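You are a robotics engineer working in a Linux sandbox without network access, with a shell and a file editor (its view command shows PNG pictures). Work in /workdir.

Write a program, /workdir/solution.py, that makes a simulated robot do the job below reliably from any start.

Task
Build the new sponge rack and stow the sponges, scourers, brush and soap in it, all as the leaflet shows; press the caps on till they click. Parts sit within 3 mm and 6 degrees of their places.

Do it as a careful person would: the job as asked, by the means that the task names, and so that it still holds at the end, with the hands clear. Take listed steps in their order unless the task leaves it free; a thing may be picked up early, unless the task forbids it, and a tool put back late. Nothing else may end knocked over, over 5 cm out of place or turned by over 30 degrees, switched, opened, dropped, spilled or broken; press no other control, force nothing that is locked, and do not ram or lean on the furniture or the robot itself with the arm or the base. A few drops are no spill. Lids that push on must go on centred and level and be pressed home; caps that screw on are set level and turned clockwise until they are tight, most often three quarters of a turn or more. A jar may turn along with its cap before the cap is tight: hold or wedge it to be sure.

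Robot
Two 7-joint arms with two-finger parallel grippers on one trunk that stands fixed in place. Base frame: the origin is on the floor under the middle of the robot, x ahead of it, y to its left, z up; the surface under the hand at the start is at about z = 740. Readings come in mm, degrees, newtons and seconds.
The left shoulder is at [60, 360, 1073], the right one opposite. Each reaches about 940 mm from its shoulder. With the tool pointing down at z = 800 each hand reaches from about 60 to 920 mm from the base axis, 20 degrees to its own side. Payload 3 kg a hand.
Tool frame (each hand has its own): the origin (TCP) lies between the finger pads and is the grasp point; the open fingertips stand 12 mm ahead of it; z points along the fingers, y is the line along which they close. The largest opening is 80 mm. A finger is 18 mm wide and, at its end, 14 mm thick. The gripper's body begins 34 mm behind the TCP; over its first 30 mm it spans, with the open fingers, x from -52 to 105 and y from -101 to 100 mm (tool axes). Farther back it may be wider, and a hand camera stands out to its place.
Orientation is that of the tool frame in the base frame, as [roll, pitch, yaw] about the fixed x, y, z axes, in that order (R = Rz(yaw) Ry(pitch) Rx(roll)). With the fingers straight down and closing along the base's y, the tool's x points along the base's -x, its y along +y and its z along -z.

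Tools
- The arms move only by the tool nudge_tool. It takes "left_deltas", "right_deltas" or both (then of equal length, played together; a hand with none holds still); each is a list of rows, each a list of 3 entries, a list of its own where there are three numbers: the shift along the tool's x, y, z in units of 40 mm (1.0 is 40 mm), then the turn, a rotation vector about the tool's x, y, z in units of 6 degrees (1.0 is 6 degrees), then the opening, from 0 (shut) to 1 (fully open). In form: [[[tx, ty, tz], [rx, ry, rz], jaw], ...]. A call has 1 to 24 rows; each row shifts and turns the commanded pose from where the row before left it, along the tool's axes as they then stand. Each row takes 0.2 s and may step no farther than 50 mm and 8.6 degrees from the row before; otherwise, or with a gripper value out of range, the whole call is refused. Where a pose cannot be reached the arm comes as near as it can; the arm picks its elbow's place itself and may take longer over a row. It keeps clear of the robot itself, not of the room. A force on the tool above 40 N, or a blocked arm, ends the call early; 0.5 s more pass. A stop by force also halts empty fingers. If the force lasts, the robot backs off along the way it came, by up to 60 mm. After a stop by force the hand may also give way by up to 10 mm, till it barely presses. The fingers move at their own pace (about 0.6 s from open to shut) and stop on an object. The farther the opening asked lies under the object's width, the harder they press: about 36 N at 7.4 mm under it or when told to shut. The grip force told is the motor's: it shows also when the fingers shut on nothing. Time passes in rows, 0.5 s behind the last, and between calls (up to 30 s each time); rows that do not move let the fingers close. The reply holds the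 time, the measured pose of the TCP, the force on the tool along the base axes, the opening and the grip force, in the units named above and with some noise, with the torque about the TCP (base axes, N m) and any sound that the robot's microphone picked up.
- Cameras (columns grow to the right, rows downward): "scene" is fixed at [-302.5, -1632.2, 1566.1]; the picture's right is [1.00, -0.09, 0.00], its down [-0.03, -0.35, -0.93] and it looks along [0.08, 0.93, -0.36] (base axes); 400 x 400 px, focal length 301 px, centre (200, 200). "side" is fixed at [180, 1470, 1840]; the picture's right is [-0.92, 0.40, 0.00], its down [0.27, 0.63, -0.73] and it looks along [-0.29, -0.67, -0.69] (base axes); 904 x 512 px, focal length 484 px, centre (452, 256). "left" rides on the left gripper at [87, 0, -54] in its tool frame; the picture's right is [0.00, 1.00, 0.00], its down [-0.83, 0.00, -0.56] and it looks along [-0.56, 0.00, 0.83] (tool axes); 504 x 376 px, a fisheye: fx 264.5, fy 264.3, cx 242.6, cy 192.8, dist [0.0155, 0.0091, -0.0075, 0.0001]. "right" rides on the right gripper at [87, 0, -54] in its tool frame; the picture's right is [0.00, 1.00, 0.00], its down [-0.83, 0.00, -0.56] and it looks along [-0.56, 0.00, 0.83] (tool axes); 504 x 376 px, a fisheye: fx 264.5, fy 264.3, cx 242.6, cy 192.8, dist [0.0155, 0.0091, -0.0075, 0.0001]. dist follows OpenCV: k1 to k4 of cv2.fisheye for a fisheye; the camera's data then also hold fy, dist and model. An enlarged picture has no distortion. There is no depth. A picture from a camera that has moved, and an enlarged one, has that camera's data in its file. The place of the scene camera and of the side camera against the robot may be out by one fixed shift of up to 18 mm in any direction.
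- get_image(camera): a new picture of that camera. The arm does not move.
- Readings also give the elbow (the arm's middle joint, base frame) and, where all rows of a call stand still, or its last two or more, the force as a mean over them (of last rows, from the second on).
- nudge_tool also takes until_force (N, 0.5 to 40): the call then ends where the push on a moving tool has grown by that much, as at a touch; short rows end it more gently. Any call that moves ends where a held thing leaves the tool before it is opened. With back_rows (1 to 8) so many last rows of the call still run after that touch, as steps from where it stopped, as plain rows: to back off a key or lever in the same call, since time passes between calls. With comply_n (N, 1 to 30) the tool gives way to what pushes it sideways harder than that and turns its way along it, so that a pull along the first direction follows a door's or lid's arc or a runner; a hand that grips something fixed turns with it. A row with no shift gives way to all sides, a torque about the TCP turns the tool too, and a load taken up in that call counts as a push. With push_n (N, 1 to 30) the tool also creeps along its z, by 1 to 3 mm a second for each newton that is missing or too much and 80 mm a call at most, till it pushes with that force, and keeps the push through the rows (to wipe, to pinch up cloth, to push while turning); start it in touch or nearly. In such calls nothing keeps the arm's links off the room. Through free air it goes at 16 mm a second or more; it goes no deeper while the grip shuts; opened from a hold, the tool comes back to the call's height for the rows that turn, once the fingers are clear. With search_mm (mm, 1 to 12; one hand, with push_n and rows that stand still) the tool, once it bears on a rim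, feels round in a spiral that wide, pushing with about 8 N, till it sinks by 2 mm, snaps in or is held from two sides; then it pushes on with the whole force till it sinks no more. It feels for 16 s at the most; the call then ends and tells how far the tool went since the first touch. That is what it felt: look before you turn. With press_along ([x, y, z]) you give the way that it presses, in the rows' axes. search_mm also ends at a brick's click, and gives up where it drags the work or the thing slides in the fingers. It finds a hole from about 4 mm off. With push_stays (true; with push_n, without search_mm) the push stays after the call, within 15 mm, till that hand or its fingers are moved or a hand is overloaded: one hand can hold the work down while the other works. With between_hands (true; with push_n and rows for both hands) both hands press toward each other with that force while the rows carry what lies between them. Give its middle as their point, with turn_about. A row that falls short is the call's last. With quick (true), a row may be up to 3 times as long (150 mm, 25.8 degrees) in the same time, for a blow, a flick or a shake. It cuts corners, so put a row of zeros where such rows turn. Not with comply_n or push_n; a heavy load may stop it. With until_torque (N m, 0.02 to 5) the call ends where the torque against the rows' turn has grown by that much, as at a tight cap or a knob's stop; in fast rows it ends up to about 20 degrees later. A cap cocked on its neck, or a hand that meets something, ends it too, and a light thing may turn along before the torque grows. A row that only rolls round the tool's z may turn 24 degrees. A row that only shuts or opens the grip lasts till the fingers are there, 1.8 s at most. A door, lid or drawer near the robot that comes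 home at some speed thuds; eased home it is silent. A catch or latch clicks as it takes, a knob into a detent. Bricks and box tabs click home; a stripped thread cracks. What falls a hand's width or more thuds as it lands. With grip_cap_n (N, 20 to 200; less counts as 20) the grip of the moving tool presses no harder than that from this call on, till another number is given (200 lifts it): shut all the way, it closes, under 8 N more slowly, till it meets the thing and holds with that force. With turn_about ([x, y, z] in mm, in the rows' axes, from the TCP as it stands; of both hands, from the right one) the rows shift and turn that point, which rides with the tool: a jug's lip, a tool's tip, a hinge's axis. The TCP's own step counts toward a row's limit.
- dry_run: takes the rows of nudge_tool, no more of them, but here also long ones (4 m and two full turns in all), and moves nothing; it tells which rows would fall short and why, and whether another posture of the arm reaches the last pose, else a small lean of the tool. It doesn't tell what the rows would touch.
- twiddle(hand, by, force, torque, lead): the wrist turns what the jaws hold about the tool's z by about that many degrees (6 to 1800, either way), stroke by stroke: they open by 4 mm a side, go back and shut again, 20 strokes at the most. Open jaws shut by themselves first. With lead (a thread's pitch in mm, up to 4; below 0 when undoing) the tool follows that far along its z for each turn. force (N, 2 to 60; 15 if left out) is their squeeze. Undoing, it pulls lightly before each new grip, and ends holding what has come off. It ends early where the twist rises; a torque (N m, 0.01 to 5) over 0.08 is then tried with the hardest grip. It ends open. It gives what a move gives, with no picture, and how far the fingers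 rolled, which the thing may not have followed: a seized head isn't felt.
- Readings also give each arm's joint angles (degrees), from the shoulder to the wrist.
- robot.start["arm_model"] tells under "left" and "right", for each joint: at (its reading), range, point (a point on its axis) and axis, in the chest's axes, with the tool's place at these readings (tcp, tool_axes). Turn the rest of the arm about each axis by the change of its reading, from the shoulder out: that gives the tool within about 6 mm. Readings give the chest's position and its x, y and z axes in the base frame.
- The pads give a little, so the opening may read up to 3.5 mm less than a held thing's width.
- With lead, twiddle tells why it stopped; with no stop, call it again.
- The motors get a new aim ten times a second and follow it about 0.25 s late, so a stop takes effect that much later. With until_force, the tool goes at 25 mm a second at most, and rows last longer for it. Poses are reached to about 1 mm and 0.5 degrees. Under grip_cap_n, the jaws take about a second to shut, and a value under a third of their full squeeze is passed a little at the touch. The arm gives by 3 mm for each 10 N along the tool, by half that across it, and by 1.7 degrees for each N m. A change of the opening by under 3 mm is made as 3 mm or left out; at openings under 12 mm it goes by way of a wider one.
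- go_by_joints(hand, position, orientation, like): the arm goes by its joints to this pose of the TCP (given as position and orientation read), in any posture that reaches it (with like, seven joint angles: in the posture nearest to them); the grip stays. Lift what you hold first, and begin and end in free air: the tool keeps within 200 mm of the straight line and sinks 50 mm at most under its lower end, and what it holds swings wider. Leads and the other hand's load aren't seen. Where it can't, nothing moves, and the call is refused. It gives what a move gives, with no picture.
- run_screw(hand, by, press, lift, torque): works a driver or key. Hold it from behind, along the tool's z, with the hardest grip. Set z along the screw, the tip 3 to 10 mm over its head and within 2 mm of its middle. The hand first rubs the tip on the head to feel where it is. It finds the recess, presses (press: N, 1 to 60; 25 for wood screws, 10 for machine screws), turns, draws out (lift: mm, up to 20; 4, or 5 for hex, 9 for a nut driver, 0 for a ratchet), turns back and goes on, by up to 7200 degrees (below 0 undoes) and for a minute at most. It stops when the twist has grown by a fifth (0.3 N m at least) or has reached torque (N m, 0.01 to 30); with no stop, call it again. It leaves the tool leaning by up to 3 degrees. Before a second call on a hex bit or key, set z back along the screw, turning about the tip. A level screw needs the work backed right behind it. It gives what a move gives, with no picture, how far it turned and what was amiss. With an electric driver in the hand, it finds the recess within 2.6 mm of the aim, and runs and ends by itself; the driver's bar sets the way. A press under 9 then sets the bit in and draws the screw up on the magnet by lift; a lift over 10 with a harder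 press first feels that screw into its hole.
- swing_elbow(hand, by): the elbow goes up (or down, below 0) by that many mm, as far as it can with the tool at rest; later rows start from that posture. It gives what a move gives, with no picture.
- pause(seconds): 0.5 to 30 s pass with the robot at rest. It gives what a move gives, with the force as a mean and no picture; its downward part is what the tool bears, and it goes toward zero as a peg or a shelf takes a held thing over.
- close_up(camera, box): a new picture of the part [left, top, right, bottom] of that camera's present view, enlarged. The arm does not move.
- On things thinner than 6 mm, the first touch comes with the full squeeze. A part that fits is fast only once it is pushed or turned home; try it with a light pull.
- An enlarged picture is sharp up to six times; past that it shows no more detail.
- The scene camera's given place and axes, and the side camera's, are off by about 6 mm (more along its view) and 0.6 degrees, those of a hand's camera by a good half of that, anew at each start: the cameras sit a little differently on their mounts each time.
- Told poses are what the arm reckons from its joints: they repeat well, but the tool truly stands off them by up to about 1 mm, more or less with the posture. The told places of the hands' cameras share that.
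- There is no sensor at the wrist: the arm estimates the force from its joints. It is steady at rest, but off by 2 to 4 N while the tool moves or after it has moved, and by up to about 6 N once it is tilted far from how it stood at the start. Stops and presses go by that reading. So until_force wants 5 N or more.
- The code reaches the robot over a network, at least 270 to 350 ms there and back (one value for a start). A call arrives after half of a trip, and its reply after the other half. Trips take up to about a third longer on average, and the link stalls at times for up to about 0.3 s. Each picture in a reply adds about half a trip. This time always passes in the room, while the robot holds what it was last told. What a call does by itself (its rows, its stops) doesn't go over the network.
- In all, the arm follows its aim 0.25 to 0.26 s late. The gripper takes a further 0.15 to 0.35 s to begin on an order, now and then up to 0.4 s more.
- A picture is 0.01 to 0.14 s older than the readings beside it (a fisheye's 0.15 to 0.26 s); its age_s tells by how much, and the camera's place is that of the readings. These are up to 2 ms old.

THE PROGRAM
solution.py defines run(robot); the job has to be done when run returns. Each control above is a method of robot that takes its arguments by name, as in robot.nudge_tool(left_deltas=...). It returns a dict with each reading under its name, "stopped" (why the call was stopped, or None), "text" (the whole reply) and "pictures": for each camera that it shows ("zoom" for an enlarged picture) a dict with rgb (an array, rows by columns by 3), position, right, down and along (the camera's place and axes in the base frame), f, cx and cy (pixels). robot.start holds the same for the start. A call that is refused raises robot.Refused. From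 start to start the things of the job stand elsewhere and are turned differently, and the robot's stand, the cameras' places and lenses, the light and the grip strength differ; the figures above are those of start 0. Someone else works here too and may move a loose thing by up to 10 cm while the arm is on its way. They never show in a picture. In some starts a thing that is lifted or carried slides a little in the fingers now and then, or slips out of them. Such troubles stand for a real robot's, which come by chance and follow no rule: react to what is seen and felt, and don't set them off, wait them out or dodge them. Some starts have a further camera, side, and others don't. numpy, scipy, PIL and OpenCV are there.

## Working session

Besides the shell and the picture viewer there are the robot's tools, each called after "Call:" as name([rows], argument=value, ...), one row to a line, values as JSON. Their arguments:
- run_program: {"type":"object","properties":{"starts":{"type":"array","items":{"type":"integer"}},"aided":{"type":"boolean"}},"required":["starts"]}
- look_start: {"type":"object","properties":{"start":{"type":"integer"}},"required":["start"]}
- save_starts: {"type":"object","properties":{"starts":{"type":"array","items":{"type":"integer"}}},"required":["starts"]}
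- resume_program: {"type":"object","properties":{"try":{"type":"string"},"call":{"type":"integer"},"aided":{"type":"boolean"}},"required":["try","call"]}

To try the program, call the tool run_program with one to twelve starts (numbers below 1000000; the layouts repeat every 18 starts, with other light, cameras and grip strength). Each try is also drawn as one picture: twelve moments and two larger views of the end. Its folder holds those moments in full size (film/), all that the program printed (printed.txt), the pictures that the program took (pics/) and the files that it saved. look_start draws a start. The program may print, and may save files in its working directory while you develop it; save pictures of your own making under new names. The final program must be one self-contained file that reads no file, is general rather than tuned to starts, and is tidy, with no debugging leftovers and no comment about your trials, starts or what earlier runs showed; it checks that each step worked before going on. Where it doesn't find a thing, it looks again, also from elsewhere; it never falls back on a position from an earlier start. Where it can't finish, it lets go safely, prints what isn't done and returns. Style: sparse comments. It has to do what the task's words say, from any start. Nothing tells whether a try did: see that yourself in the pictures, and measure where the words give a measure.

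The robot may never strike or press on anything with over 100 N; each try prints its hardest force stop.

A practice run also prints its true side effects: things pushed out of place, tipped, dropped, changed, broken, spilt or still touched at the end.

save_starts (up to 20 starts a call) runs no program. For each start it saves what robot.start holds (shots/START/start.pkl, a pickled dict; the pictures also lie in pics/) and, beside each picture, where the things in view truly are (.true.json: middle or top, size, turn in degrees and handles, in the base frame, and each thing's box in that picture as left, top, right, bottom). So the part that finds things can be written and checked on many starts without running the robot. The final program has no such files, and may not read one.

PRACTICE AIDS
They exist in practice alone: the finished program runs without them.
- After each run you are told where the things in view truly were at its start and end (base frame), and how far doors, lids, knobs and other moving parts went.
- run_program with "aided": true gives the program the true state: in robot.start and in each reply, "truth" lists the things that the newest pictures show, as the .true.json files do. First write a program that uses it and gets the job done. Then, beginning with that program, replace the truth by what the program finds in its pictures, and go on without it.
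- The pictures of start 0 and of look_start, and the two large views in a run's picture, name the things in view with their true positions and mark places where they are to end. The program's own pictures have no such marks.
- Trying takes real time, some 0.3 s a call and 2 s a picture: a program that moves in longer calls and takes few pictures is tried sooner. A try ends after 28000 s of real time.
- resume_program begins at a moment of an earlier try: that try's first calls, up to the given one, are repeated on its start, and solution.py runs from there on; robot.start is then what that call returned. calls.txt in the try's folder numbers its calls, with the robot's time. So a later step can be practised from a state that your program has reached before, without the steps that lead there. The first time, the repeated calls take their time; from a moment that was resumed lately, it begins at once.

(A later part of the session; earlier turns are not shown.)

```bash
cd /workdir && cat src/c_parts.py src/d_arm.py
```

```text
# ---------------------------------------------------------------- the parts (origin: middle of the underside)

def ring(radius, z, n=48):
    t = np.linspace(0, 2 * np.pi, n + 1)
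    return np.column_stack([radius * np.cos(t), radius * np.sin(t), np.full(n + 1, float(z))])


def lathe(*profile):
    return np.vstack([ring(r, z) for r, z in profile])


def oblong(a, b, corner, z):
    """A closed line round a rectangle of half sides a and b."""
    arcs = ring(corner, z, 24)
    sides = ((1, 1), (-1, 1), (-1, -1), (1, -1))
    line = np.vstack([arcs[6 * k:6 * k + 7] + [i * (a - corner), j * (b - corner), 0] for k, (i, j) in enumerate(sides)])
    return np.vstack([line, line[:1]])


def box(xs, ys, zs):
    return np.array(list(itertools.product(xs, ys, zs)), float)


@dataclass(eq=False)
class Kind:
    name: str
    shape: Shape
    period: int = 180           # degrees of turn after which it looks the same; 0 if it is round
    holds: tuple = ()           # (point between the pads, the hand's heading or None for any, width)
    soft: bool = False          # it gives in the grip
    rolls: bool = False         # it may lie on its side
    falls: bool = False         # after a fall it may lie on its side
    ball: bool = False          # its outline hardly tells how it is turned
    airy: bool = False          # one can see through it
    good: float = 0.3           # the share of its edges that agree where it truly is
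    rough: float = 0.5          # how well its outline is known
    sketch: Shape = None        # as much of its shape as it takes to search for it

    def __post_init__(self):
        self.low, self.high = self.shape.points.min(0), self.shape.points.max(0)
        self.middle = np.array([0, 0, self.high[2] / 2])
        self.size = norm(self.shape.points - self.middle).max()
        self.cloud = self.shape.cloud(max(4, self.size / 35))
        self.sketch = self.sketch or self.shape
        self.hull = self.shape.points[ConvexHull(self.shape.points).vertices]

    def turn_for(self, distance):
        """The turn, in degrees, that moves its outline about that far."""
        return 0 if self.ball else min(np.degrees(distance / self.size), 20)

    def lies(self, level, fallen=False):
        """The ways it can rest at that level, upright or on its side."""
        step = min(np.degrees(8 / self.size), 30)
        if not fallen:
            return [flat(0, 0, level, yaw) for yaw in np.arange(0, self.period or 1, 30 if self.rolls else step)]
        return [flat(0, 0, level, yaw) @ self.tipped(90) for yaw in np.arange(0, 180 if self.period == 180 else 360, step)]

    def tipped(self, degrees):
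        pose = turn(X, degrees) @ shift(*-self.middle)
        return raised(pose, -apply(pose, self.hull)[:, 2].min())

    def doubts(self, pose):
        """Turns about its middle that a rough look may have missed."""
        axis = pose[:3, 2]
        if self is SOAP:
            return [turn(axis, degrees) for degrees in range(20, 360, 20)]
        if self.ball:
            return [turn(way) for way in ring(35, 0, 6)[:6]]
        if self is CAP:
            return [swing(axis, way) for way in box(*[(-1, 0, 1)] * 3) if way.any()]
        if self.rolls:
            props = (-30, -15, 15, 30) if abs(axis[2]) < 0.7 else ()
            return ([turn(way, degrees) for way in (X, Y) for degrees in (-20, 20)]
                    + [raised(turn(unit(np.cross(Z, axis)), degrees), self.size * abs(degrees) / 60) for degrees in props])
        return []


def base_shape():
    def rib(x, y, a, b):
        return np.vstack([oblong(a, b, 0.8, 7), oblong(a, b, 0.8, 12.2), oblong(a - 0.7, b - 0.7, 0.3, 13)]) + [x, y, 0]

    shape = Shape().rim(oblong(150, 55, 0.3, 7), Z).body(box((-40, 40), (-55, -49.5), (7, 13.7)), 'teal')
    shape.body(rib(114, 0, 1.7, 30), 'dark').body(rib(-114, 0, 1.7, 30), 'dark')
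    for i in (1, -1):
        shape.body(rib(i * 80, 45.8, 20, 1.7), 'dark').body(rib(i * 80, -45.8, 20, 1.7), 'dark')
        shape.body(lathe((12.5, 7), (12.5, 27)) + i * PITCH * X, None)
        for radius, z in (12.5, 27), (10.3, 27), (8.5, 25.2):
            shape.rim(ring(radius, z) + i * PITCH * X, Z)
    return shape.add('wire', box((-150, 150), (-55, 55), (6, 7)), None)


def leaflet_shape(height, rows):
    lean = shift(z=6.5) @ turn(X, 60)
    shape = Shape().rim(apply(lean, [(-210, height, 0), (-210, 0, 0), (210, 0, 0), (210, height, 0)]))
    for x in np.linspace(-201, 201, 5):
        shape.wire(*apply(lean, [(x, 3, 0), (x, 3 + 88.3 * rows, 0)]), 0.6, 'dark')
    for y in 3 + 88.3 * np.arange(rows + 1):
        shape.wire(*apply(lean, [(-201, y, 0), (201, y, 0)]), 0.6, 'dark')
    board = apply(lean, box((-211, 211), (0, 300), (-6, 0)))
    return shape.add('wire', board, None).add('wire', box((-211, 211), (0, 190), (0, 4)), None)


def pan_shape():
    shape = Shape().rim(oblong(110.4, 42.2, 8.6, 16), Z).rim(oblong(108.4, 40.2, 6.6, 16), Z)
    return shape.rim(oblong(109.5, 41.3, 8, 8), cue=None).rim(oblong(108.5, 40.2, 7, 0), cue=None)


def post_shape(shoulder, top):
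    shape = Shape().body(lathe((7.3, 0), (8, 0.7), (8, shoulder - 0.5), (7.5, shoulder)))
    return shape.body(lathe((5, shoulder), (5, top - 1.5), (3.5, top))).rim(ring(3.5, top), Z).rim(ring(7.7, shoulder), Z)


def basket(name, dividers):
    shape = Shape().add('wire', box((-112, 112), (-44, 44), (2, 3)), None)
    for i in (1, -1):
        shape.body(lathe((9.5, 16), (9.5, 30)) + i * PITCH * X).rim(ring(5.5, 30) + i * PITCH * X, Z)
    for z, i in itertools.product((28.5, 16.5, 1.6), (1, -1)):
        shape.wire((-112, i * 46.1, z), (112, i * 46.1, z), 1.35).wire((i * 116, -42, z), (i * 116, 42, z), 1.35)
    for x, z in itertools.product(dividers, (16.5, 28.5)):
        shape.wire((x, -43, z), (x, 43, z), 1.2)
    sketch = Shape().body(box((-116, 116), (-46, 46), (2, 28)), 'mesh')
    return Kind(f'{name} basket', shape, 180, [((0, 0, 22.5), 90, 2.4)], airy=True, good=0.4, sketch=sketch)


def sponge(colour, height):
    layers = (41.6, 24.8, 0), (43.6, 26.8, 2), (43.6, 26.8, height - 8), (42.8, 25.9, height)
    shape = Shape().body(np.vstack([oblong(a, b, 5, z) for a, b, z in layers]), colour)
    holds = [((x, 0, height - 6), 0, 53) for x in (0, -10, 10, -20, 20, -29, 29, -38, 38)]
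    return Kind(f'{colour} sponge', shape, 180, holds, soft=True, falls=True, good=0.55, rough=0.9)


def cap_shape():
    body = lathe((10.1, 0), (10.6, 0.5), (10.6, 16.8), (9.9, 18.8), (8.1, 19.7))
    return Shape().body(body, 'teal').rim(ring(5, 0), -Z).add('wire', body)


def soap_shape():
    shape = Shape().body(lathe((19, 0), (21.1, 2), (21.1, 62), (19, 67), (12.7, 74.7)))
    shape.body(lathe((10.7, 74.7), (10.7, 84.1)), 'teal').body(lathe((8.5, 94.5), (8.5, 99.8), (6.5, 102.8)), 'teal')
    return shape.body(Shape().wire((0, -5, 98.4), (0, -19.5, 97.4), 2.7).points, 'teal')


def brush_shape():
    shape = Shape().body(lathe((21, 22.3), (21, 28.2), (18, 31)), 'wood')
    shape.body(lathe((11.5, 31), (13, 52), (9, 56)), 'wood').rim(ring(9, 56), Z)
    return shape.body(lathe((20, 0), (18, 22)), None)


def scourer_shape():
    t = np.radians(np.arange(-90, 91, 15))
    return Shape().body(lathe(*zip(7 + 16.8 * np.cos(t), 15.8 + 18.4 * np.sin(t))), 'grain')


PITCH = 134.0
BASE = Kind('base', base_shape(), 360, sketch=base_shape().only(slice(4)))
LEAFLET = Kind('leaflet', leaflet_shape(298, 3), 360, rough=1.5, sketch=leaflet_shape(95, 1).only(slice(-2)))
PAN = Kind('drip pan', pan_shape(), 180,
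           [((x, y, z), 0, 2) for z in (14, 17) for x in (0, -22, 22, -44, 44) for y in (41, -41)],
           good=0.5, sketch=Shape().rim(oblong(110.4, 42.2, 8.6, 16), cue='light'))
SHORT_POST = Kind('short post', post_shape(40, 72), 0, [((0, 0, 39), None, 16)], rolls=True, good=0.5)
TALL_POST = Kind('tall post', post_shape(84, 108), 0, [((0, 0, 76), None, 16)], rolls=True, good=0.5)
POSTS = SHORT_POST, TALL_POST
SPONGE_BASKET, BRUSH_BASKET = basket('sponge', [0]), basket('brush', [0, -58, 58])
TRAYS = PAN, SPONGE_BASKET, BRUSH_BASKET
YELLOW, GREEN, RED, BLUE = sponge('yellow', 28), sponge('green', 28), sponge('red', 24), sponge('blue', 22)
CAP = Kind('cap', cap_shape(), 0, [((0, 0, 11), None, 21)], rolls=True, good=0.5, rough=0.35,
           sketch=cap_shape().only(slice(2)))
SOAP = Kind('soap', soap_shape(), 360, [((0, 0, 85), None, 21), ((0, 0, 50), None, 42)], rolls=True, good=0.45,
            sketch=soap_shape().only(slice(1, None)))
BRUSH = Kind('brush', brush_shape(), 0, [((0, 0, 48.5), None, 25)], rolls=True, good=0.45)
SCOURER = Kind('scourer', scourer_shape(), 0, [((0, 0, 20), None, 44)], soft=True, ball=True, good=0.5, rough=1.5)
STOCK = [SPONGE_BASKET, BRUSH_BASKET, YELLOW, GREEN, RED, BLUE, BRUSH, SOAP, CAP, CAP, SCOURER, SCOURER,
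         PAN, TALL_POST, TALL_POST, SHORT_POST, SHORT_POST]


# ---------------------------------------------------------------- the arms

OPEN, HIGH = 80.0, 1100.0
CAMERA = frame(np.column_stack([Y, [-0.8276, 0, -0.5613], [-0.5613, 0, 0.8276]]), (87, 0, -54))
PICTURE = np.array([504, 376])
HAND = np.array([((-25, 25), (-103, 103), (-112, -34)), ((-53, -24), (-19, 19), (-84, -43)),
                 ((25, 80), (-12, 12), (-98, -66)), ((74, 100), (-23, 23), (-84, -46)),
                 ((100, 115), (-23, 23), (-78, -52)), ((-47, 47), (-47, 47), (-280, -107)),
                 ((-20, 20), (-103, 103), (-160, -107))], float)


def finger_boxes(opening):
    parts = ((9, 0, 14, -6, 12), (10, 8, 20, -15, -6), (11, 12, 26, -36, -15))
    return np.array([((-x, x), sorted((s * (opening / 2 + y0), s * (opening / 2 + y1))), (z0, z1))
                     for s in (1, -1) for x, y0, y1, z0, z1 in parts])


def pads_shape(opening):
    line = np.array([(9.3, 1, 8.85), (9.3, 9.8, 8.85), (9.3, 9.8, -5.9), (9.3, 8.4, -5.9), (-9.3, 8.4, -5.9), (-9.3, 1, -5.9)])
    line[:, 1] += opening / 2
    return Shape().rim(line[::-1], cue='dark').rim(line * [1, -1, 1], cue='dark')


class Arm:
    def __init__(self, robot, side):
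        self.robot, self.side = robot, side
        self.sign = 1 if side == 'left' else -1
        model = robot.start['arm_model'][side]
        chest = frame(np.transpose(robot.start['chest axes']), robot.start['chest position'])
        self.zero, self.limits = np.array(model['at']), np.array(model['range'])
        self.pivots = apply(chest, model['point'])
        self.axes = np.array(model['axis']) @ chest[:3, :3].T
        self.tcp = chest @ frame(np.transpose(model['tool_axes']), model['tcp'])
        self.shoulder = self.pivots[0]
        self.lens = robot.start['pictures'][side]
        self.mount = np.eye(4)
        self.heard = ''
        self.read(robot.start)
        self.aim = self.pose.copy()
        self.jaw = OPEN

    def read(self, reply):
        position, angles, force, width, joints = (
            reply[f'{self.side}_{name}'] for name in ('position', 'orientation', 'force', 'width', 'joint angles'))
        self.pose = frame(Rotation.from_euler('xyz', angles, degrees=True).as_matrix(), position)
        self.force, self.width, self.joints, self.reply = np.array(force), width, np.array(joints), reply
        self.squeeze = reply[f'{self.side}_grasp_force']
        self.heard += str(reply.get('heard', ''))

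    def call(self, control, **arguments):
        try:
            return getattr(self.robot, control)(**arguments)
        except self.robot.Refused as refusal:
            self.aim = self.pose.copy()
            raise Trouble(f'{control} was refused: {refusal}') from None

    def chain(self, joints):
        """The tool's pose, and each joint's pivot and axis."""
        turns = Rotation.from_rotvec(self.axes * (joints - self.zero)[:, None], degrees=True).as_matrix()
        axes, at, pivots, spins = np.eye(3), np.zeros(3), np.empty((7, 3)), np.empty((7, 3))
        for k, step in enumerate(turns):
            pivots[k], spins[k] = axes @ self.pivots[k] + at, axes @ self.axes[k]
            axes = axes @ step
            at = pivots[k] - axes @ self.pivots[k]
        return frame(axes, at) @ self.tcp, pivots, spins

    def reach(self, goal, joints, rounds=8, margin=3, eased=0):
        """Joint angles for the goal, by the least motion from these, or None."""
        low, high = self.limits[:, 0] + margin, self.limits[:, 1] - margin
        low[3] += 18
        low, high = np.minimum(low, joints), np.maximum(high, joints)
        for k in range(rounds):
            pose, pivots, axes = self.chain(joints)
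            error = np.append((goal[:3, 3] - pose[:3, 3]) / 300, np.radians(rotvec(goal[:3, :3] @ pose[:3, :3].T)))
            if k and norm(error) < 0.004:
                return joints
            jacobian = np.vstack([np.cross(axes, pose[:3, 3] - pivots).T / 300, axes.T])
            pseudo = jacobian.T @ np.linalg.inv(jacobian @ jacobian.T + 1e-4 * np.eye(6))
            ease = (self.zero - joints) * [1, 1, 1, 1, 1, 1, 0] * (0.1 if k < eased else 0)
            step = np.degrees(pseudo @ error) + ease - pseudo @ jacobian @ ease
            joints = np.clip(joints + step / max(1, abs(step).max() / 20), low, high)
        return None

    def posture(self, goal):
        """Joint angles for the goal, wherever the arm comes from, or None."""
        if norm(apply(goal, -210 * Z) - self.shoulder) > 800:
            return None
        bearing = heading(goal[:3, 3] - self.shoulder)
        swung = wrap(bearing - heading(self.tcp[:3, 3] - self.shoulder))
        roll = wrap(heading(goal[:3, 1]) - heading(self.tcp[:3, 1]) - swung)
        seed = self.zero + [swung * np.sign(self.axes[0, 2]), 0, 0, 0, 0, 0, roll * np.sign(self.axes[6, 2])]
        middle = self.limits[6].mean()
        seed[6] = middle + np.clip(wrap(seed[6] - middle), -150, 150)
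        return self.reach(goal, seed, 20, 7, 5)

    def aloft(self, tool):
        """A pose high above that one, at an easy reach."""
        way = (tool[:3, 3] - self.shoulder) * [1, 1, 0]
        spot = self.shoulder * [1, 1, 0] + unit(way) * np.clip(norm(way), 380, 520) + HIGH * Z
        return tool_down(spot, heading(tool[:3, 1]) - 90)

    def crowding(self, tool):
        """By how much the wrist comes nearer to the other arm's shoulder than is sure to be possible."""
        wrist = apply(tool, -207 * Z)[:2]
        wrist += 88 * unit(self.shoulder[:2] - wrist)
        return max(0, 275 - norm(wrist - self.shoulder[:2] * [1, -1]))

    def balls(self, joints):
        """Centres and radii of balls that hold the wrist and the forearm."""
        _, pivots, axes = self.chain(joints)
        wrist, elbow = pivots[5], pivots[3]
        centres = [wrist + axes[5] * k for k in (-55, 0, 55)] + [wrist + (elbow - wrist) * k for k in (0.3, 0.6, 1)]
        return np.array(centres), np.array([66, 72, 66, 85, 75, 75])

    def send(self, poses, **options):
        """Plays the poses as rows; tells whether all of them ran."""
        for k in range(0, len(poses), 24):
            rows = []
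            for pose in poses[k:k + 24]:
                step = inverse(self.aim) @ pose
                rows.append([(step[:3, 3] / 40).tolist(), (rotvec(step) / 6).tolist(), self.jaw / OPEN])
                self.aim = pose
            self.read(self.call('nudge_tool', **{f'{self.side}_deltas': rows}, **options))
            if self.reply['stopped']:
                self.aim = self.pose.copy()
                return False
        return True

    def follow(self, poses, stride=30.0, **options):
        rows = [row for a, b in zip([self.aim] + poses, poses) for row in between(a, b, stride)]
        width = self.width
        if self.send(rows, **options):
            return True
        if 'left the tool' not in self.reply['stopped'] or abs(self.width - width) > 1.5:
            return False
        done = np.argmin([np.dot(gap(self.pose, row), (1, 4)) for row in rows]) + 1    # a light squeeze was taken for none
        return self.follow(rows[done:], stride, **options)

    def go(self, *poses, stride=30.0):
        """Moves through free air and makes sure of getting there."""
        poses = list(poses)
        for _ in range(3):
            if not self.follow(poses, stride):
                raise Trouble(f'the {self.side} arm was stopped: {self.reply["stopped"]}')
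            far, twisted = gap(self.pose, self.aim)
            if far < 2 and twisted < 1:
                return
            self.aim, poses = self.pose.copy(), poses[-1:]
        if far > 4 or twisted > 2:
            raise Trouble(f'the {self.side} arm fell short')

    def rejoin(self, goal):
        """Goes to the goal by the joints, into the usual posture."""
        angles = Rotation.from_matrix(goal[:3, :3]).as_euler('xyz', degrees=True)
        usual = self.posture(goal)
        self.read(self.call('go_by_joints', hand=self.side, position=goal[:3, 3].tolist(), orientation=angles.tolist(),
                            like=(self.zero if usual is None else usual).tolist()))
        self.aim = self.pose.copy()

    def feel(self, goal, force=7.0, stride=3.0):
        """Moves slowly to the goal; tells whether it got there without a touch."""
        return self.follow([goal], stride, until_force=force)

    def grip(self, opening, force=200):
        self.jaw = float(np.clip(opening, 0, OPEN))
        for _ in range(3):
            if self.send([self.aim] * 3, grip_cap_n=force):
                return

    def zoom(self, low, high, distance=400.0):
        reply = self.call('close_up', camera=self.side, box=[int(n) for n in (*low, *high)])
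        return View(reply['pictures']['zoom'], self.mount, distance)

    def look(self, points, margin=8.0, hide_fingers=True, sharp=False):
        """An enlarged picture of the place where the points are."""
        local = apply(inverse(self.pose @ CAMERA @ self.mount), points)
        sideways = norm(local[:, :2]) + 1e-9
        off = np.arctan2(sideways, local[:, 2])
        bent = off * (1 + np.polyval([*self.lens['dist'][::-1], 0], off ** 2))
        pixels = local[:, :2] * (bent / sideways * self.lens['f'])[:, None] + [self.lens['cx'], self.lens['cy']]
        pad = margin * self.lens['f'] / norm(local).min()
        low, high = pixels.min(0) - pad, pixels.max(0) + pad
        grow = np.maximum(70 - (high - low), 0) / 2
        low, high = (np.clip(corner, 8, PICTURE - 8).round() for corner in (low - grow, high + grow))
        if (high - low).min() < 30:
            raise Trouble(f'the {self.side} camera does not face its mark')
        view = self.zoom(low, high, max(local[:, 2].mean(), 60))
        if sharp:
            size = (high - low) * 0.53
            corners = box(*np.transpose([low, high - size]), (0,))[:, :2]
            view.sharpen([self.zoom(corner, corner + size) for corner in corners])
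        if hide_fingers:
            boxes = np.append(finger_boxes(self.width), [((-25, 25), (-70, 70), (-50, -34))], 0) + [-0.7, 0.7]
            for sides in boxes:
                view.hide(apply(view.told @ inverse(CAMERA), box(*sides)))
        return view


def between(a, b, stride, twist=7.0):
    far, twisted = gap(a, b)
    count = int(max(1, np.ceil(far / stride - 0.01), np.ceil(twisted / twist - 0.01)))
    spin = rotvec(inverse(a) @ b)
    return [frame((a @ turn(spin * t))[:3, :3], a[:3, 3] + (b - a)[:3, 3] * t) for t in np.arange(1, count + 1) / count]


def sweep(a, b, pivot, long_way=False):
    """Poses from a to b on an arc round the pivot, turning about the vertical the short or the long way."""
    _, _, z, w = Rotation.from_matrix(b[:3, :3] @ a[:3, :3].T).as_quat()
    yaw = wrap(2 * np.degrees(np.arctan2(z, w)))
    yaw -= long_way * np.copysign(360, yaw)
    lean = rotvec(inverse(a) @ turn(Z, -yaw) @ b)
    ends = [np.array([norm((p[:3, 3] - pivot)[:2]), heading(p[:3, 3] - pivot), p[2, 3]]) for p in (a, b)]
    count = int(max(1, np.ceil(gap(a, b)[0] / 27), np.ceil(np.hypot(yaw, norm(lean)) / 6.8)))
    poses = []
    for t in np.arange(1, count + 1) / count:
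        radius, bearing, height = ends[0] + (ends[1] - ends[0]) * t
        at = apply(flat(*pivot[:2], height, bearing), radius * X)
        poses.append(frame((turn(Z, yaw * t) @ a @ turn(lean * t))[:3, :3], at))
    return poses


class Space:
    """What is in the arms' way, as a cloud of points above a floor."""

    FAR = 25.0

    def __init__(self, clouds=(), floor=TABLE):
        self.points, self.floor = np.vstack([np.zeros((0, 3)), *clouds]), floor
        self.tree = cKDTree(self.points)

    def clearance(self, pose, boxes):
        """How far the boxes, given in that frame, stay from everything."""
        middles, halves = boxes.mean(2), np.diff(boxes)[..., 0] / 2
        centres = apply(pose, middles)
        least = min(self.FAR, (centres[:, 2] - halves @ abs(pose[2, :3])).min() - self.floor)
        for middle, half, near in zip(middles, halves, self.tree.query_ball_point(centres, norm(halves) + self.FAR)):
            if near:
                least = min(least, (abs((self.points[near] - pose[:3, 3]) @ pose[:3, :3] - middle) - half).max(1).min())
        return least

    def room(self, tool, opening, load=None):
        """The least clearance of the fingers, the hand and its load, a (kind, grip)."""
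        least = self.clearance(tool, np.append(finger_boxes(opening), HAND, 0))
        if load:
            kind, grip = load
            least = min(least, self.clearance(tool @ inverse(grip), np.column_stack([kind.low, kind.high])[None]))
        return least

    def spares(self, arm, joints):
        """Whether the arm keeps off the table, the things and the other arm's shoulder."""
        centres, radii = arm.balls(joints)
        room = np.minimum(centres[:, 2] - TABLE - 12, self.tree.query(centres, distance_upper_bound=99)[0]) - radii
        return room.min() > 8 and norm((centres[1] - arm.shoulder * [1, -1, 1])[:2]) > 235

    def trace(self, arm, joints, poses):
        """The joint angles after following the poses, or None if the arm can't."""
        for pose in poses:
            joints = arm.reach(pose, joints)
            if joints is None or not self.spares(arm, joints):
                return None
        return joints

    def route(self, arm, start, joints, goal, opening, load=None):
        """A clear way from start to goal, up, across and down. Gives its poses and, from joint angles, the last ones."""
        first, last = (min(14, self.room(pose, opening, load)) - 1 for pose in (start, goal))
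        for long_way in False, True:
            for height in min(start[2, 3], goal[2, 3]) + np.array([0, 35, 70, 110, 160, 220, 290]):
                a, b = (raised(p, max(height - p[2, 3], 0)) for p in (start, goal))
                legs = between(start, a, 30), sweep(a, b, arm.shoulder, long_way), between(b, goal, 30)
                if any(self.room(p, opening, load) < needed for leg, needed in zip(legs, (first, 13, last)) for p in leg):
                    continue
                poses = sum(legs, [])
                if joints is None:
                    return poses, None
                end = self.trace(arm, joints, poses)
                if end is not None:
                    return poses, end
        return None
```

```bash
cd /workdir && cat src/e_scene.py; cat fin.py; cat sub.py; ls runs | tail -30
```

```text
# ---------------------------------------------------------------- what lies where

GRAZE = 1.5     # the fingers may come that much nearer to the table and the mats than to other things


@dataclass(eq=False)
class Thing:
    kind: Kind
    pose: np.ndarray = None
    placed: bool = False
    attempts: list = field(default_factory=list)    # the ways in which a hand has reached for it

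    @property
    def centre(self):
        return apply(self.pose, self.kind.middle)

    def holds(self, point):
        local = apply(inverse(self.pose), point)
        return (local > self.kind.low - [0, 0, 12]).all() and (local < self.kind.high).all()

    def outline(self, margin=0.0):
        kind = self.kind
        return apply(self.pose, kind.hull + margin * unit(kind.hull - kind.middle))


class Scene:
    """Knows where the things are, and moves the hands' cameras to find out."""

    def __init__(self, robot):
        self.left, self.right = self.arms = Arm(robot, 'left'), Arm(robot, 'right')
        self.base, self.leaflet = Thing(BASE), Thing(LEAFLET)
        self.stock = [Thing(kind) for kind in STOCK]
        self.mats, self.fixed = [], []
        self.active = self.left

    def known(self, *but):
        return [t for t in (self.base, self.leaflet, *self.stock) if t.pose is not None and t not in but]

    def loose(self):
        return [t for t in self.stock if t.pose is not None and not t.placed]

    def space(self, *but, floor=TABLE - GRAZE):
        return Space([apply(t.pose, t.kind.cloud) for t in self.known(*but)] + self.fixed, floor)

    def travel(self, arm, goal, space=None, load=None):
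        """An empty hand stays above all loose things, wherever they may be by now."""
        space = space or self.space(floor=TALLEST)
        route = space.route(arm, arm.aim, arm.joints, goal, arm.width, load)
        if not route and not load:
            self.rearrange(arm, goal)
            route = space.route(arm, arm.aim, arm.joints, goal, arm.width)
        if not route:
            raise Trouble(f'no clear way for the {arm.side} arm')
        arm.go(*route[0])

    def rearrange(self, arm, goal):
        """Takes the empty hand high above everything, and by its joints to above the goal."""
        route = self.space(floor=TALLEST).route(arm, arm.aim, None, arm.aloft(arm.aim), arm.width)
        if route and arm.follow(route[0]) and arm.pose[2, 3] > HIGH - 20:
            high = arm.aloft(goal)
            arm.rejoin(high if arm.posture(high) is not None else tool_down(high[:3, 3]))

    def unwind(self, arm):
        """The elbow wanders as the arm works, and is brought back when it has gone far."""
        usual = arm.posture(arm.aim)
        if usual is not None and abs(usual - arm.joints).max() > 50:
            self.rearrange(arm, arm.aim)

    def park(self, arm):
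        goal = tool_down((340, arm.sign * 600, HIGH), arm.sign * 40)
        if gap(arm.aim, goal)[0] > 10:
            self.unwind(arm)
            self.travel(arm, goal)

    def other(self, arm):
        return self.left if arm is self.right else self.right

    def use(self, arm):
        """One arm works at a time, the other waits at its side."""
        self.park(self.other(arm))
        self.active = arm
        self.unwind(arm)

    def viewpoint(self, arm, points, before=(), but=(), distance=None, steepness=62, facing=None, opposite=False):
        """Takes the camera to where it sees the points well, from another side than the views before."""
        self.use(arm)
        space, others = self.space(floor=TALLEST), self.space(*but).points
        centre = (points.min(0) + points.max(0)) / 2
        size = norm(points - centre).max()
        distance = distance or 150 + 1.25 * size
        probes = points[np.linspace(0, len(points) - 1, 24).astype(int)]
        others = others[(norm(others - centre) < distance) & (others[:, 2] > max(points[:, 2].min(), MAT) + 2)]
        options = []
        for yaw, lean, above, further in itertools.product(range(-180, 180, 30), (0, -12, -24, 15), (8, 20), (1, 1.2, 1.4, 1.7)):
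            tool = tool_down((0, 0, 0), yaw, lean)
            sight = (tool @ CAMERA @ turn(X, above))[:3, 2]
            tool[:3, 3] = centre - sight * distance * further - (tool @ CAMERA)[:3, 3]
            local = apply(inverse(tool @ CAMERA), probes)
            down = np.degrees(np.arctan2(local[:, 1], local[:, 2]))
            far, twisted = gap(arm.aim, tool)
            cost = far / 25 + twisted / 8 + abs(90 - angle(sight, -Z) - steepness) + 50 * (further - 1)
            cost += 100 * np.mean((down < -37) | (down > 17)) + (0 if facing is None else abs(wrap(yaw - facing)))
            cost += sum(2.5 * max(0, 38 - angle(sight, centre - view.eye)) for view in before) + 10 * arm.crowding(tool)
            cost += sum(1.5 * angle(sight + unit(centre - view.eye), -Z) for view in before if opposite)
            options.append((cost + 150 * covered(probes, apply(tool, CAMERA[:3, 3]), others), tool))
        for _, tool in sorted(options, key=lambda option: option[0]):
            if space.room(tool, arm.width) > 14 and arm.posture(tool) is not None:
                route = space.route(arm, arm.aim, arm.joints, tool, arm.width)
                if route:
                    arm.go(*route[0])
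                    return
        raise Trouble(f'the {arm.side} camera finds no place to look from')

    def nearest(self, point):
        """The arm that is handier for the point, the working one if it will do."""
        return min(self.arms, key=lambda arm: norm(point - arm.shoulder) - 150 * (arm is self.active))

    def overview(self, x, y, steepness=90, facing=None, arm=None, sharp=True):
        square = box((-200, 0, 200), (-200, 0, 200), (0,)) + [x, y, MAT]
        arm = arm or self.nearest(square.mean(0))
        self.viewpoint(arm, square, (), self.known(), 460, steepness, facing)
        return arm.look(square, 50, sharp=sharp)

    def survey(self, aside=0):
        """Wide views of the whole worktop, from above and aslant."""
        views = []
        for arm, ys in (self.right, (-330, -150, 30)), (self.left, (690, 510, 330, 150)):
            for y in ys:
                views.append(self.overview(490 + aside, y, 90, aside, arm))
            for y in ys[-1] + arm.sign * np.array([40, 260]):
                views.append(self.overview(660 - aside, y, 58, aside, arm))
        return views

    def calibrate(self, arm, sights, spread, reach):
        """Finds how the camera sits on the hand. The first six numbers move it about the pads."""
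        start, pads = arm.mount.copy(), shift(*inverse(CAMERA)[:3, 3])

        def change(v):
            return about(pads, varied(np.eye(4), v[:6]))

        def as_seen(view, pose):
            return lambda v: about(view.told, inverse(change(v))) @ pose(v)

        v, share = adjust([(shape, view, as_seen(view, pose), slack) for shape, view, pose, slack in sights],
                          spread, reach, 0.4, 10)
        arm.mount[:] = change(v) @ start
        return v, share

    def calibrate_near(self, arm):
        """By the hand's own pads; against another background if they do not stand out."""
        found = []
        for x, y in (520, 400), (420, 250), (600, 150):
            self.viewpoint(arm, box((-50, 50), (-50, 50), (0,)) + [x, arm.sign * y, MAT], distance=460, steepness=90, facing=0)
            sights, arm.mount[:] = [], np.eye(4)
            for opening in 24, OPEN:
                arm.grip(opening)
                shape = pads_shape(arm.width)
                view = arm.look(apply(arm.pose, shape.points), 18, hide_fingers=False)
                sights.append((shape, view, lambda v, tool=view.told @ inverse(CAMERA): tool, 0.08))
            for guess in box((0, -6, 6), (0, -7, 7), (0, -9, 9)):
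                arm.mount[:] = shift(*guess)
                share = self.calibrate(arm, sights, [4, 4, 6, 0.3, 0.3, 0.3], 6.0)[1]
                found.append((share - 0.002 * norm(guess), arm.mount.copy()))
            share, arm.mount[:] = max(found, key=lambda option: option[0])
            if share > 0.55:
                return

    def calibrate_far(self, arm):
        base, views = self.base.pose, []
        for x, half, distance in (0, 150, None), (0, 150, None), (-105, 45, 200), (105, 45, 200):
            points = apply(base, box((x - half, x + half), (-55, 55), (7, 27)))
            self.viewpoint(arm, points, views, [self.base], distance)
            views.append(arm.look(points, 15))
        sights = [(BASE.shape, view, lambda v: varied(base, v[6:]), 0.7) for view in views]
        v, _ = self.calibrate(arm, sights, [0, 0, 0, 0.6, 0.6, 0.2, 6, 6, 1, 0, 0, 1.5], 6.0)
        self.base.pose = varied(base, v[6:])

    def take_stock(self):
        for thing in self.known():
            thing.pose = None
        for arm in self.arms:
            self.calibrate_near(arm)
        views = self.survey()
        for thing in self.base, self.leaflet:
            region = WORKTOP if thing is self.base else self.base.centre[:2] + [[60, -150], [260, 150]]
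            lies = [flat(0, 0, TABLE, yaw) for yaw in range(-123, -56, 3)]
            found = self.candidates(thing, views, region, lies)
            if not found:
                views += self.survey(-60)
                found = self.candidates(thing, views, region, lies)
            if not found:
                raise Trouble(f'the {thing.kind.name} is not to be found')
            thing.pose = found[0]
        for arm in self.right, self.left:
            self.calibrate_far(arm)
        for thing in self.stock:
            self.find(thing, views)
        for thing in self.stock:
            if thing.pose is None:
                self.search(thing)
        self.sort_baskets()
        self.map_ground(views)

    def sort_baskets(self):
        """Of the two baskets, the brush basket is the one with three dividers."""
        lower, upper = (next(t for t in self.stock if t.kind is kind) for kind in (SPONGE_BASKET, BRUSH_BASKET))
        dividers = BRUSH_BASKET.shape.only(slice(-4, None))
        views = {t: self.locate(t) for t in (lower, upper)}
        shares = [fit(dividers, t.pose, views[t], t.pose, [0.3] * 3 + [0.1] * 3, 1.5, 0.5, 0.3)[1] for t in views]
        if shares[0] > shares[1]:
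            lower.pose, upper.pose = upper.pose, lower.pose

    def map_ground(self, views):
        """Finds the mats, which are bluer than the table, and the collars that the posts stand in."""
        cells = grid(WORKTOP, MAT)
        total, count = np.zeros((2, *cells.shape[:2]))
        for arm in self.arms:
            plans = []
            for view in (v.without(t.outline(3) for t in self.known()) for v in views if v.mount is arm.mount):
                pixels = view.project(cells)
                r, _, b = np.float32(sample(cv2.blur(view.rgb, (3, 3)), pixels)).transpose(2, 0, 1)
                warmth = contrast(r, b)
                plans.append(np.where(view.shows(pixels) & (abs(warmth) < 0.25), warmth, np.nan))
            between_both = np.nanpercentile(plans, (12, 70)).mean()
            total += np.nansum(np.array(plans) < between_both, 0)
            count += np.isfinite(plans).sum(0)
        patches, _ = ndimage.label(ndimage.binary_opening(total > 0.5 * count, iterations=2))
        standing = np.array([t.centre[:2] for t in self.stock if t.outline()[:, 2].min() > MAT - 3])
        floor = np.union1d(patches[[2, -3]], patches[:, [2, -3]])
        for k in np.setdiff1d(np.flatnonzero(np.bincount(patches.ravel())[1:] > 1500) + 1, floor):
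            middle, sides, yaw = cv2.minAreaRect(np.float32(cells[patches == k][:, :2]))
            pose, half = flat(*middle, MAT, yaw), np.array(sides) / 2
            if (abs(apply(inverse(pose), np.pad(standing, ((0, 0), (0, 1))))[:, :2]) < half).all(1).any():
                self.mats.append((pose, half))
                self.fixed.append(apply(pose, box(*(np.linspace(-h, h, int(h / 2.5)) for h in half + 4), (-GRAZE,))))
        for thing in self.stock:
            if thing.kind in POSTS and tilt(thing.pose) < 20:
                self.fixed.append(apply(thing.pose, ring(12.5, 12, 24)))

    def candidates(self, thing, views, region, lies, bare=()):
        """Poses that the views speak for, best first. Other things are left out of the views, but for the bare ones."""
        kind = thing.kind
        hidden = self.known(thing, *bare)
        views = [view.without(t.outline(4) for t in hidden) for view in views]
        loose = [8, 8, 1, 0, 0, 3] if kind in (BASE, LEAFLET) else [8, 8, 5] + [kind.turn_for(12)] * 3
        found = []
        for guess, score in scan(kind.sketch, lies, views, region, 7):
            near = [view.cropped(apply(guess, kind.hull), 30) for view in views]
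            pose, share = fit(kind.shape, guess, near, shift(*apply(guess, kind.middle)), loose, 9, max(kind.rough, 0.9), 1.0)
            found.append((share * np.sqrt(score), share, pose))
        poses, taken = [], [t.centre for t in self.known(thing, self.base)]
        for _, share, pose in sorted(found, key=lambda option: -option[0]):
            centre = apply(pose, kind.middle)
            apart = all(norm(centre - other) > 10 for other in taken) and not any(t.holds(centre) for t in hidden)
            if apart and share > 0.45 * kind.good:
                poses.append(pose)
                taken.append(centre)
        return poses

    def find(self, thing, views, region=WORKTOP, anywhere=False):
        """Tries the likeliest places in the views from close by. Gives the close views of the one that holds."""
        kind = thing.kind
        bare = [t for t in self.known(thing) if anywhere and (t is self.base or t.kind in TRAYS and (t.placed or kind not in TRAYS))]
        levels = [TABLE + 7] + [t.pose[2, 3] + 3 for t in bare if t.placed and t.kind.airy]
        fallen = [True] if anywhere and kind in POSTS else [False, True] if kind.rolls or (anywhere and kind.falls) else [False]
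        for ways in [fallen] if kind in (CAP, SOAP) else [[way] for way in fallen]:
            lies = [lie for level in levels for way in ways for lie in kind.lies(level, way)]
            for pose in self.candidates(thing, views, region, lies, bare)[:3]:
                thing.pose = pose
                with suppress(Trouble):
                    close = self.measure(thing)
                    if close and not any(t.holds(thing.centre) for t in self.known(thing, *bare)):
                        return close
        thing.pose = None

    def search(self, thing):
        """Looks for a thing round where it last was, then all over the worktop, then from elsewhere."""
        last = None if thing.pose is None else thing.centre
        thing.pose, thing.placed = None, False
        for aside in None, 0, -60, 60:
            if aside is not None:
                views, region = self.survey(aside), WORKTOP
            elif last is not None:
                views, region = [self.overview(*last[:2], steepness) for steepness in (90, 60)], last[:2] + [[-170], [170]]
            else:
                continue
            close = self.find(thing, views, region) or self.find(thing, views, region, anywhere=True)
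            if close:
                return close
        raise Impasse(f'the {thing.kind.name} is not to be found')

    def glance(self, *places):
        """Makes sure that the loose things round these places have not been moved."""
        doubtful = []
        near = [t for t in self.loose() if min(norm((t.centre - place)[:2]) for place in places) < 200 + t.kind.size]
        while near:
            centres = np.array([t.centre for t in near if norm(t.centre - near[0].centre) < 340])
            view = self.overview(*(centres.min(0) + centres.max(0))[:2] / 2, sharp=False)
            for thing in [t for t in near if t is near[0] or view.shows(view.project(t.outline())).all()]:
                near.remove(thing)
                kind, seen = thing.kind, self.unblocked(thing, [view.cropped(thing.outline(), 20)])
                if fit(kind.shape, thing.pose, seen, shift(*thing.centre), [2, 2, 1, 0, 0, 1], 4, 1.5, 1.0)[1] < 0.6 * kind.good:
                    doubtful.append(thing)
        for thing in doubtful:
            self.locate(thing)

    def unblocked(self, thing, views):
        """The views without what solid things in front of this one cover."""
        solid = [t for t in self.known(thing, self.base, self.leaflet) if not t.kind.airy and norm(t.centre - thing.centre) < 250]
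        return [view.without(t.outline(1) for t in solid if t.centre[2] > thing.centre[2] + 2
                             or norm(t.centre - view.eye) < norm(thing.centre - view.eye) - thing.kind.size) for view in views]

    def refine(self, thing, views, reach=7.0, doubt=False):
        """The thing's pose as the views show it, and how well it fits."""
        kind, views = thing.kind, self.unblocked(thing, views)
        shape = kind.shape.only(slice(-1)) if thing.placed and kind in POSTS else kind.shape    # a basket may hide the shoulder

        def best(guesses, near, leaning):
            turning = 15 * doubt if kind.ball else kind.turn_for(near)
            spread = [near] * 3 + [turning * leaning] * 2 + [turning]
            return max((fit(shape, guess, views, shift(*apply(guess, kind.middle)), spread, near, kind.rough)
                        for guess in guesses), key=lambda found: found[1])

        def hops(pose):
            return [pose] + [pose @ shift(*way) for way in ring(1.8, 0, 4)[:4] if kind in TRAYS]

        def levelled(pose):
            change = turn(unit(np.cross(Z, pose[:3, 2])), -wrap(tilt(pose), 180 if kind.ball else 90))
            return about(shift(*apply(pose, kind.middle)), change) @ pose

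        near = min(4 * kind.rough, reach)
        doubts = [about(shift(*thing.centre), change) @ thing.pose for change in kind.doubts(thing.pose) if doubt]
        pose, _ = best([thing.pose] + doubts, reach, True)
        pose, share = best([thing.pose] + hops(pose), near, True)
        askew = 4 if kind.ball else gap(pose, levelled(pose))[1] / (5 if kind is CAP else np.degrees(kind.rough / kind.size))
        if askew < 16 and (doubt or not kind.ball):
            level = best([levelled(thing.pose)] + hops(levelled(pose)), near, False)
            if level[1] > (0.7 if askew < 2 else 0.9 if askew < 8 else 1) * share:
                return level
        return pose, share

    def inspect(self, thing, arm=None):
        """Two close views of the thing, from different sides; from opposite ones, the camera's errors cancel."""
        arm = arm or self.nearest(thing.centre)
        points, views, opposite = thing.outline(), [], thing.placed and thing.kind not in POSTS
        for _ in range(2):
            try:
                self.viewpoint(arm, points, views, [thing], opposite=opposite)
            except Trouble:
                arm = self.other(arm)
                self.viewpoint(arm, points, views, [thing], opposite=opposite)
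            views.append(arm.look(points, 12))
        return views

    def measure(self, thing, arm=None):
        """Fixes the thing's pose from close by. Gives the views, or None if it is not there."""
        for _ in range(3):
            views, before = self.inspect(thing, arm), thing.centre
            pose, share = self.refine(thing, views, doubt=not thing.placed)
            if share < thing.kind.good * (0.8 if thing.placed else 1):
                return None
            if thing.kind in POSTS and not thing.placed and min(prominence(thing.kind.shape, pose, view) for view in views) < 0.19:
                return None
            thing.pose = pose
            if norm(thing.centre - before) < 12:
                return views

    def locate(self, thing, arm=None):
        return (thing.pose is not None and self.measure(thing, arm)) or self.search(thing)


def covered(probes, eye, cloud):
    """The share of the probes that the cloud hides from the eye."""
    rays, reach = unit(probes - eye), norm(probes - eye)
    along = (cloud - eye) @ rays.T
    aside = ((cloud - eye) ** 2).sum(1)[:, None] - along ** 2
    return np.mean(np.minimum(((aside < 9) & (along < reach - 6)).sum(0), 3)) / 3


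import pickle,glob,sys,numpy as np
XS={'drip pan':[0],'sponge basket':[0],'brush basket':[0],'short post':[-134,134],'tall post':[-134,134],'yellow dish sponge':[-58],'green dish sponge':[-58],'red dish sponge':[58],'blue dish sponge':[58],'wire scourer':[87,29],'pot brush':[-29],'soap dispenser':[-87]}
for pat in sys.argv[1:]:
  for r in sorted(glob.glob('runs/'+pat)):
    last={}; fs=sorted(glob.glob(r+'/t[0-9]*.pkl'),key=lambda f:int(f.split('/t')[-1][:-4])); base=None
    for f in fs[-40:]:
        T=pickle.load(open(f,'rb')); T=T['things'] if isinstance(T,dict) else T
        base=next((t for t in T if t['name']=='rack base'),base)
        if not base: continue
        a=np.radians(base['yaw']); R=np.array([[np.cos(a),np.sin(a)],[-np.sin(a),np.cos(a)]])
        for t in T:
            if t['name'] in XS:
                p=R@(np.array(t['centre'][:2])-base['centre'][:2]); x=min(XS[t['name']],key=lambda x:abs(p[0]-x))
                if np.linalg.norm(p-[x,0])<20: last[t['name'],x]=(np.linalg.norm(p-[x,0]),t.get('tilt') or 0)
    print(r[5:],len(last),' '.join('%s:%.1f%s'%(k[0][:3],v[0],'/%d°'%v[1] if v[1] else '') for k,v in last.items() if v[0]>1.5 or v[1]>1))
def sub(f,a,b,n=1):
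    f='/workdir/'+(f if len(f)>1 else {'a':'src/a_geom.py','b':'src/b_vision.py','c':'src/c_parts.py','d':'src/d_arm.py','e':'src/e_scene.py','f':'src/f_job.py','g':'src/g_job.py','z':'src/z_run.py'}[f])
    s=open(f).read(); assert s.count(a)>=1,(f,a); open(f,'w').write(s.replace(a,b) if n==0 else s.replace(a,b,n))
025_start41
025_start42
025_start44
025_start47
025_start48
025_start49
026_start18
026_start20
026_start25
026_start26
026_start27
026_start28
026_start31
026_start66
027_start32
027_start33
027_start35
027_start39
027_start52
027_start55
027_start58
027_start60
028_start54
028_start56
028_start57
028_start59
028_start61
028_start62
028_start64
028_start65
```

```bash
cd /workdir && python fin.py '026*' '027*' '028*'; cat sits.py; python sits.py '028*' | cut -c1-400
```

```text
026_start18 15 tal:1.5 gre:2.1 wir:1.6 soa:2.1
026_start20 15 sho:1.6 tal:1.6 yel:2.2 wir:2.0
026_start25 15 yel:2.0
026_start26 15 blu:2.0 wir:2.2 pot:2.2
026_start27 15 tal:2.2 yel:2.0 red:2.2 wir:2.2
026_start28 15 sho:1.9 gre:2.0
026_start31 15 red:2.0
026_start66 15 
027_start32 15 tal:1.9
027_start33 15 pot:1.8 soa:1.8
027_start35 15 tal:1.7 gre:2.0
027_start39 11 yel:3.1 red:2.3
027_start52 15 blu:2.2 pot:2.7
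027_start55 15 
027_start58 15 yel:2.2 gre:2.0
027_start60 15 dri:2.0 wir:2.1 soa:2.5
028_start54 15 dri:2.2 yel:2.2 wir:1.6
028_start56 15 red:2.3 blu:2.0
028_start57 15 
028_start59 15 dri:2.0
028_start61 15 dri:2.0 blu:2.0 wir:2.0
028_start62 15 
028_start64 15 sho:1.7 tal:1.7 yel:3.2 wir:2.1 soa:1.8
028_start65 15 dri:2.2 yel:1.5 gre:1.5 red:1.6 wir:1.7 wir:2.0 pot:2.5
import pickle,glob,re,sys,collections,os
import numpy as np
NAMES={'scourer':'wire scourer','brush':'pot brush','soap':'soap dispenser'}
XS={'drip pan':[0],'sponge basket':[0],'brush basket':[0],'short post':[-134,134],'tall post':[-134,134],'yellow sponge':[-58],'green sponge':[-58],'red sponge':[58],'blue sponge':[58],'scourer':[87,29],'brush':[-29],'soap':[-87]}
D=collections.defaultdict(list)
for pat in sys.argv[1:]:
  for r in sorted(glob.glob('runs/'+pat)):
    if not os.path.exists(r+'/t000.pkl'): continue
    L=open(r+'/log.txt').read().split('\n'); base=None; goal={}
    for f in sorted(glob.glob(r+'/t*.pkl'))[::10]:
        T=pickle.load(open(f,'rb')); T=T['things'] if isinstance(T,dict) else T
        base=base or next((t for t in T if t['name']=='rack base'),None)
    for i,l in enumerate(L):
        m=re.search(r'(SITS|MISS) (.*?) \[(.*?), (.*?)\]',l); p=re.search(r'refine .*?\[(.*?), (.*?),.* f(\d+)',L[i-1])
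        if not m or not p or m[2]=='cap': continue
        T=pickle.load(open(f'{r}/t{int(p[3]):03d}.pkl','rb')); T=T['things'] if isinstance(T,dict) else T
        name=NAMES.get(m[2],m[2].replace(' sponge',' dish sponge')); est=np.array([float(p[1]),float(p[2])])
        c=[t for t in T if t['name']==name]
        if not c: continue
        t=min(c,key=lambda t:np.linalg.norm(t['centre'][:2]-est)); a=np.radians(base['yaw'])
        err=min((np.array(t['centre'][:2])-base['centre'][:2]-x*np.array([np.cos(a),np.sin(a)]) for x in XS[m[2]]),key=np.linalg.norm)
        if np.linalg.norm(err)<8: D['sponge' if m[2].endswith(' sponge') else 'post' if 'post' in m[2] else 'basket' if 'basket' in m[2] else m[2]].append([*err,float(m[3]),float(m[4]),*(est-t['centre'][:2])])
for k,v in D.items():
    v=np.array(v); f=lambda a:'%s±%s'%(a.mean(0).round(1).tolist(),a.std(0).round(1).tolist())
    print('%-9s n%d true %s max %.1f | seen %s | seen-true %s | abs meas err %s'%(k,len(v),f(v[:,:2]),np.linalg.norm(v[:,:2],axis=1).max(),f(v[:,2:4]),f(v[:,2:4]-v[:,:2]),f(v[:,4:])))
v=np.vstack([D[k] for k in ('sponge','scourer','brush','soap')]); t=np.linalg.norm(v[:,:2],axis=1); s=np.linalg.norm(v[:,2:4],axis=1)
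for a,b in (0,1),(1,1.5),(1.5,1.8),(1.8,2.1),(2.1,2.5),(2.5,9):
    k=(s>=a)&(s<b); print(a,b,k.sum(),'true>2.6:',(t[k]>2.6).sum(),'>3:',(t[k]>3).sum())
drip pan  n9 true [0.4, 0.6]±[1.1, 1.1] max 2.2 | seen [0.2, 0.5]±[1.1, 0.8] | seen-true [-0.2, -0.1]±[0.6, 0.6] | abs meas err [-0.0, 0.3]±[0.5, 0.7]
post      n32 true [0.0, 0.1]±[0.7, 0.4] max 1.7 | seen [-0.2, -0.0]±[0.5, 0.4] | seen-true [-0.2, -0.1]±[0.7, 0.4] | abs meas err [-0.1, -0.1]±[0.6, 0.5]
basket    n16 true [0.2, -0.1]±[0.7, 0.4] max 1.4 | seen [0.2, 0.0]±[0.5, 0.4] | seen-true [-0.0, 0.1]±[0.6, 0.4] | abs meas err [-0.0, 0.2]±[0.5, 0.6]
sponge    n42 true [0.1, -0.6]±[1.0, 1.3] max 4.1 | seen [-0.1, -0.6]±[0.7, 1.2] | seen-true [-0.1, -0.0]±[0.5, 0.4] | abs meas err [-0.1, 0.0]±[0.5, 0.5]
scourer   n38 true [0.2, -0.1]±[0.8, 1.3] max 4.5 | seen [0.1, -0.1]±[0.7, 1.3] | seen-true [-0.1, -0.0]±[0.5, 0.5] | abs meas err [0.1, 0.0]±[0.5, 0.5]
brush     n19 true [-0.2, -0.2]±[1.1, 0.9] max 2.5 | seen [-0.3, -0.3]±[0.9, 0.8] | seen-true [-0.2, -0.0]±[0.7, 0.5] | abs meas err [0.1, 0.1]±[0.5, 0.4]
soap      n16 true [0.6, -0.0]±[0.6, 0.6] max 1.8 | seen [0.3, 0.1]±[0.6, 0.6] | seen-true [-0.3, 0.2]±[0.8, 0.4] | abs meas err [0.1, 0.3]±[0.8, 0.5]
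0 1 54 true>2.6: 0 >3: 0
1 1.5 26 true>2.6: 0 >3: 0
1.5 1.8 17 true>2.6: 0 >3: 0
1.8 2.1 6 true>2.6: 0 >3: 0
2.1 2.5 7 true>2.6: 2 >3: 0
2.5 9 5 true>2.6: 5 >3: 4
```

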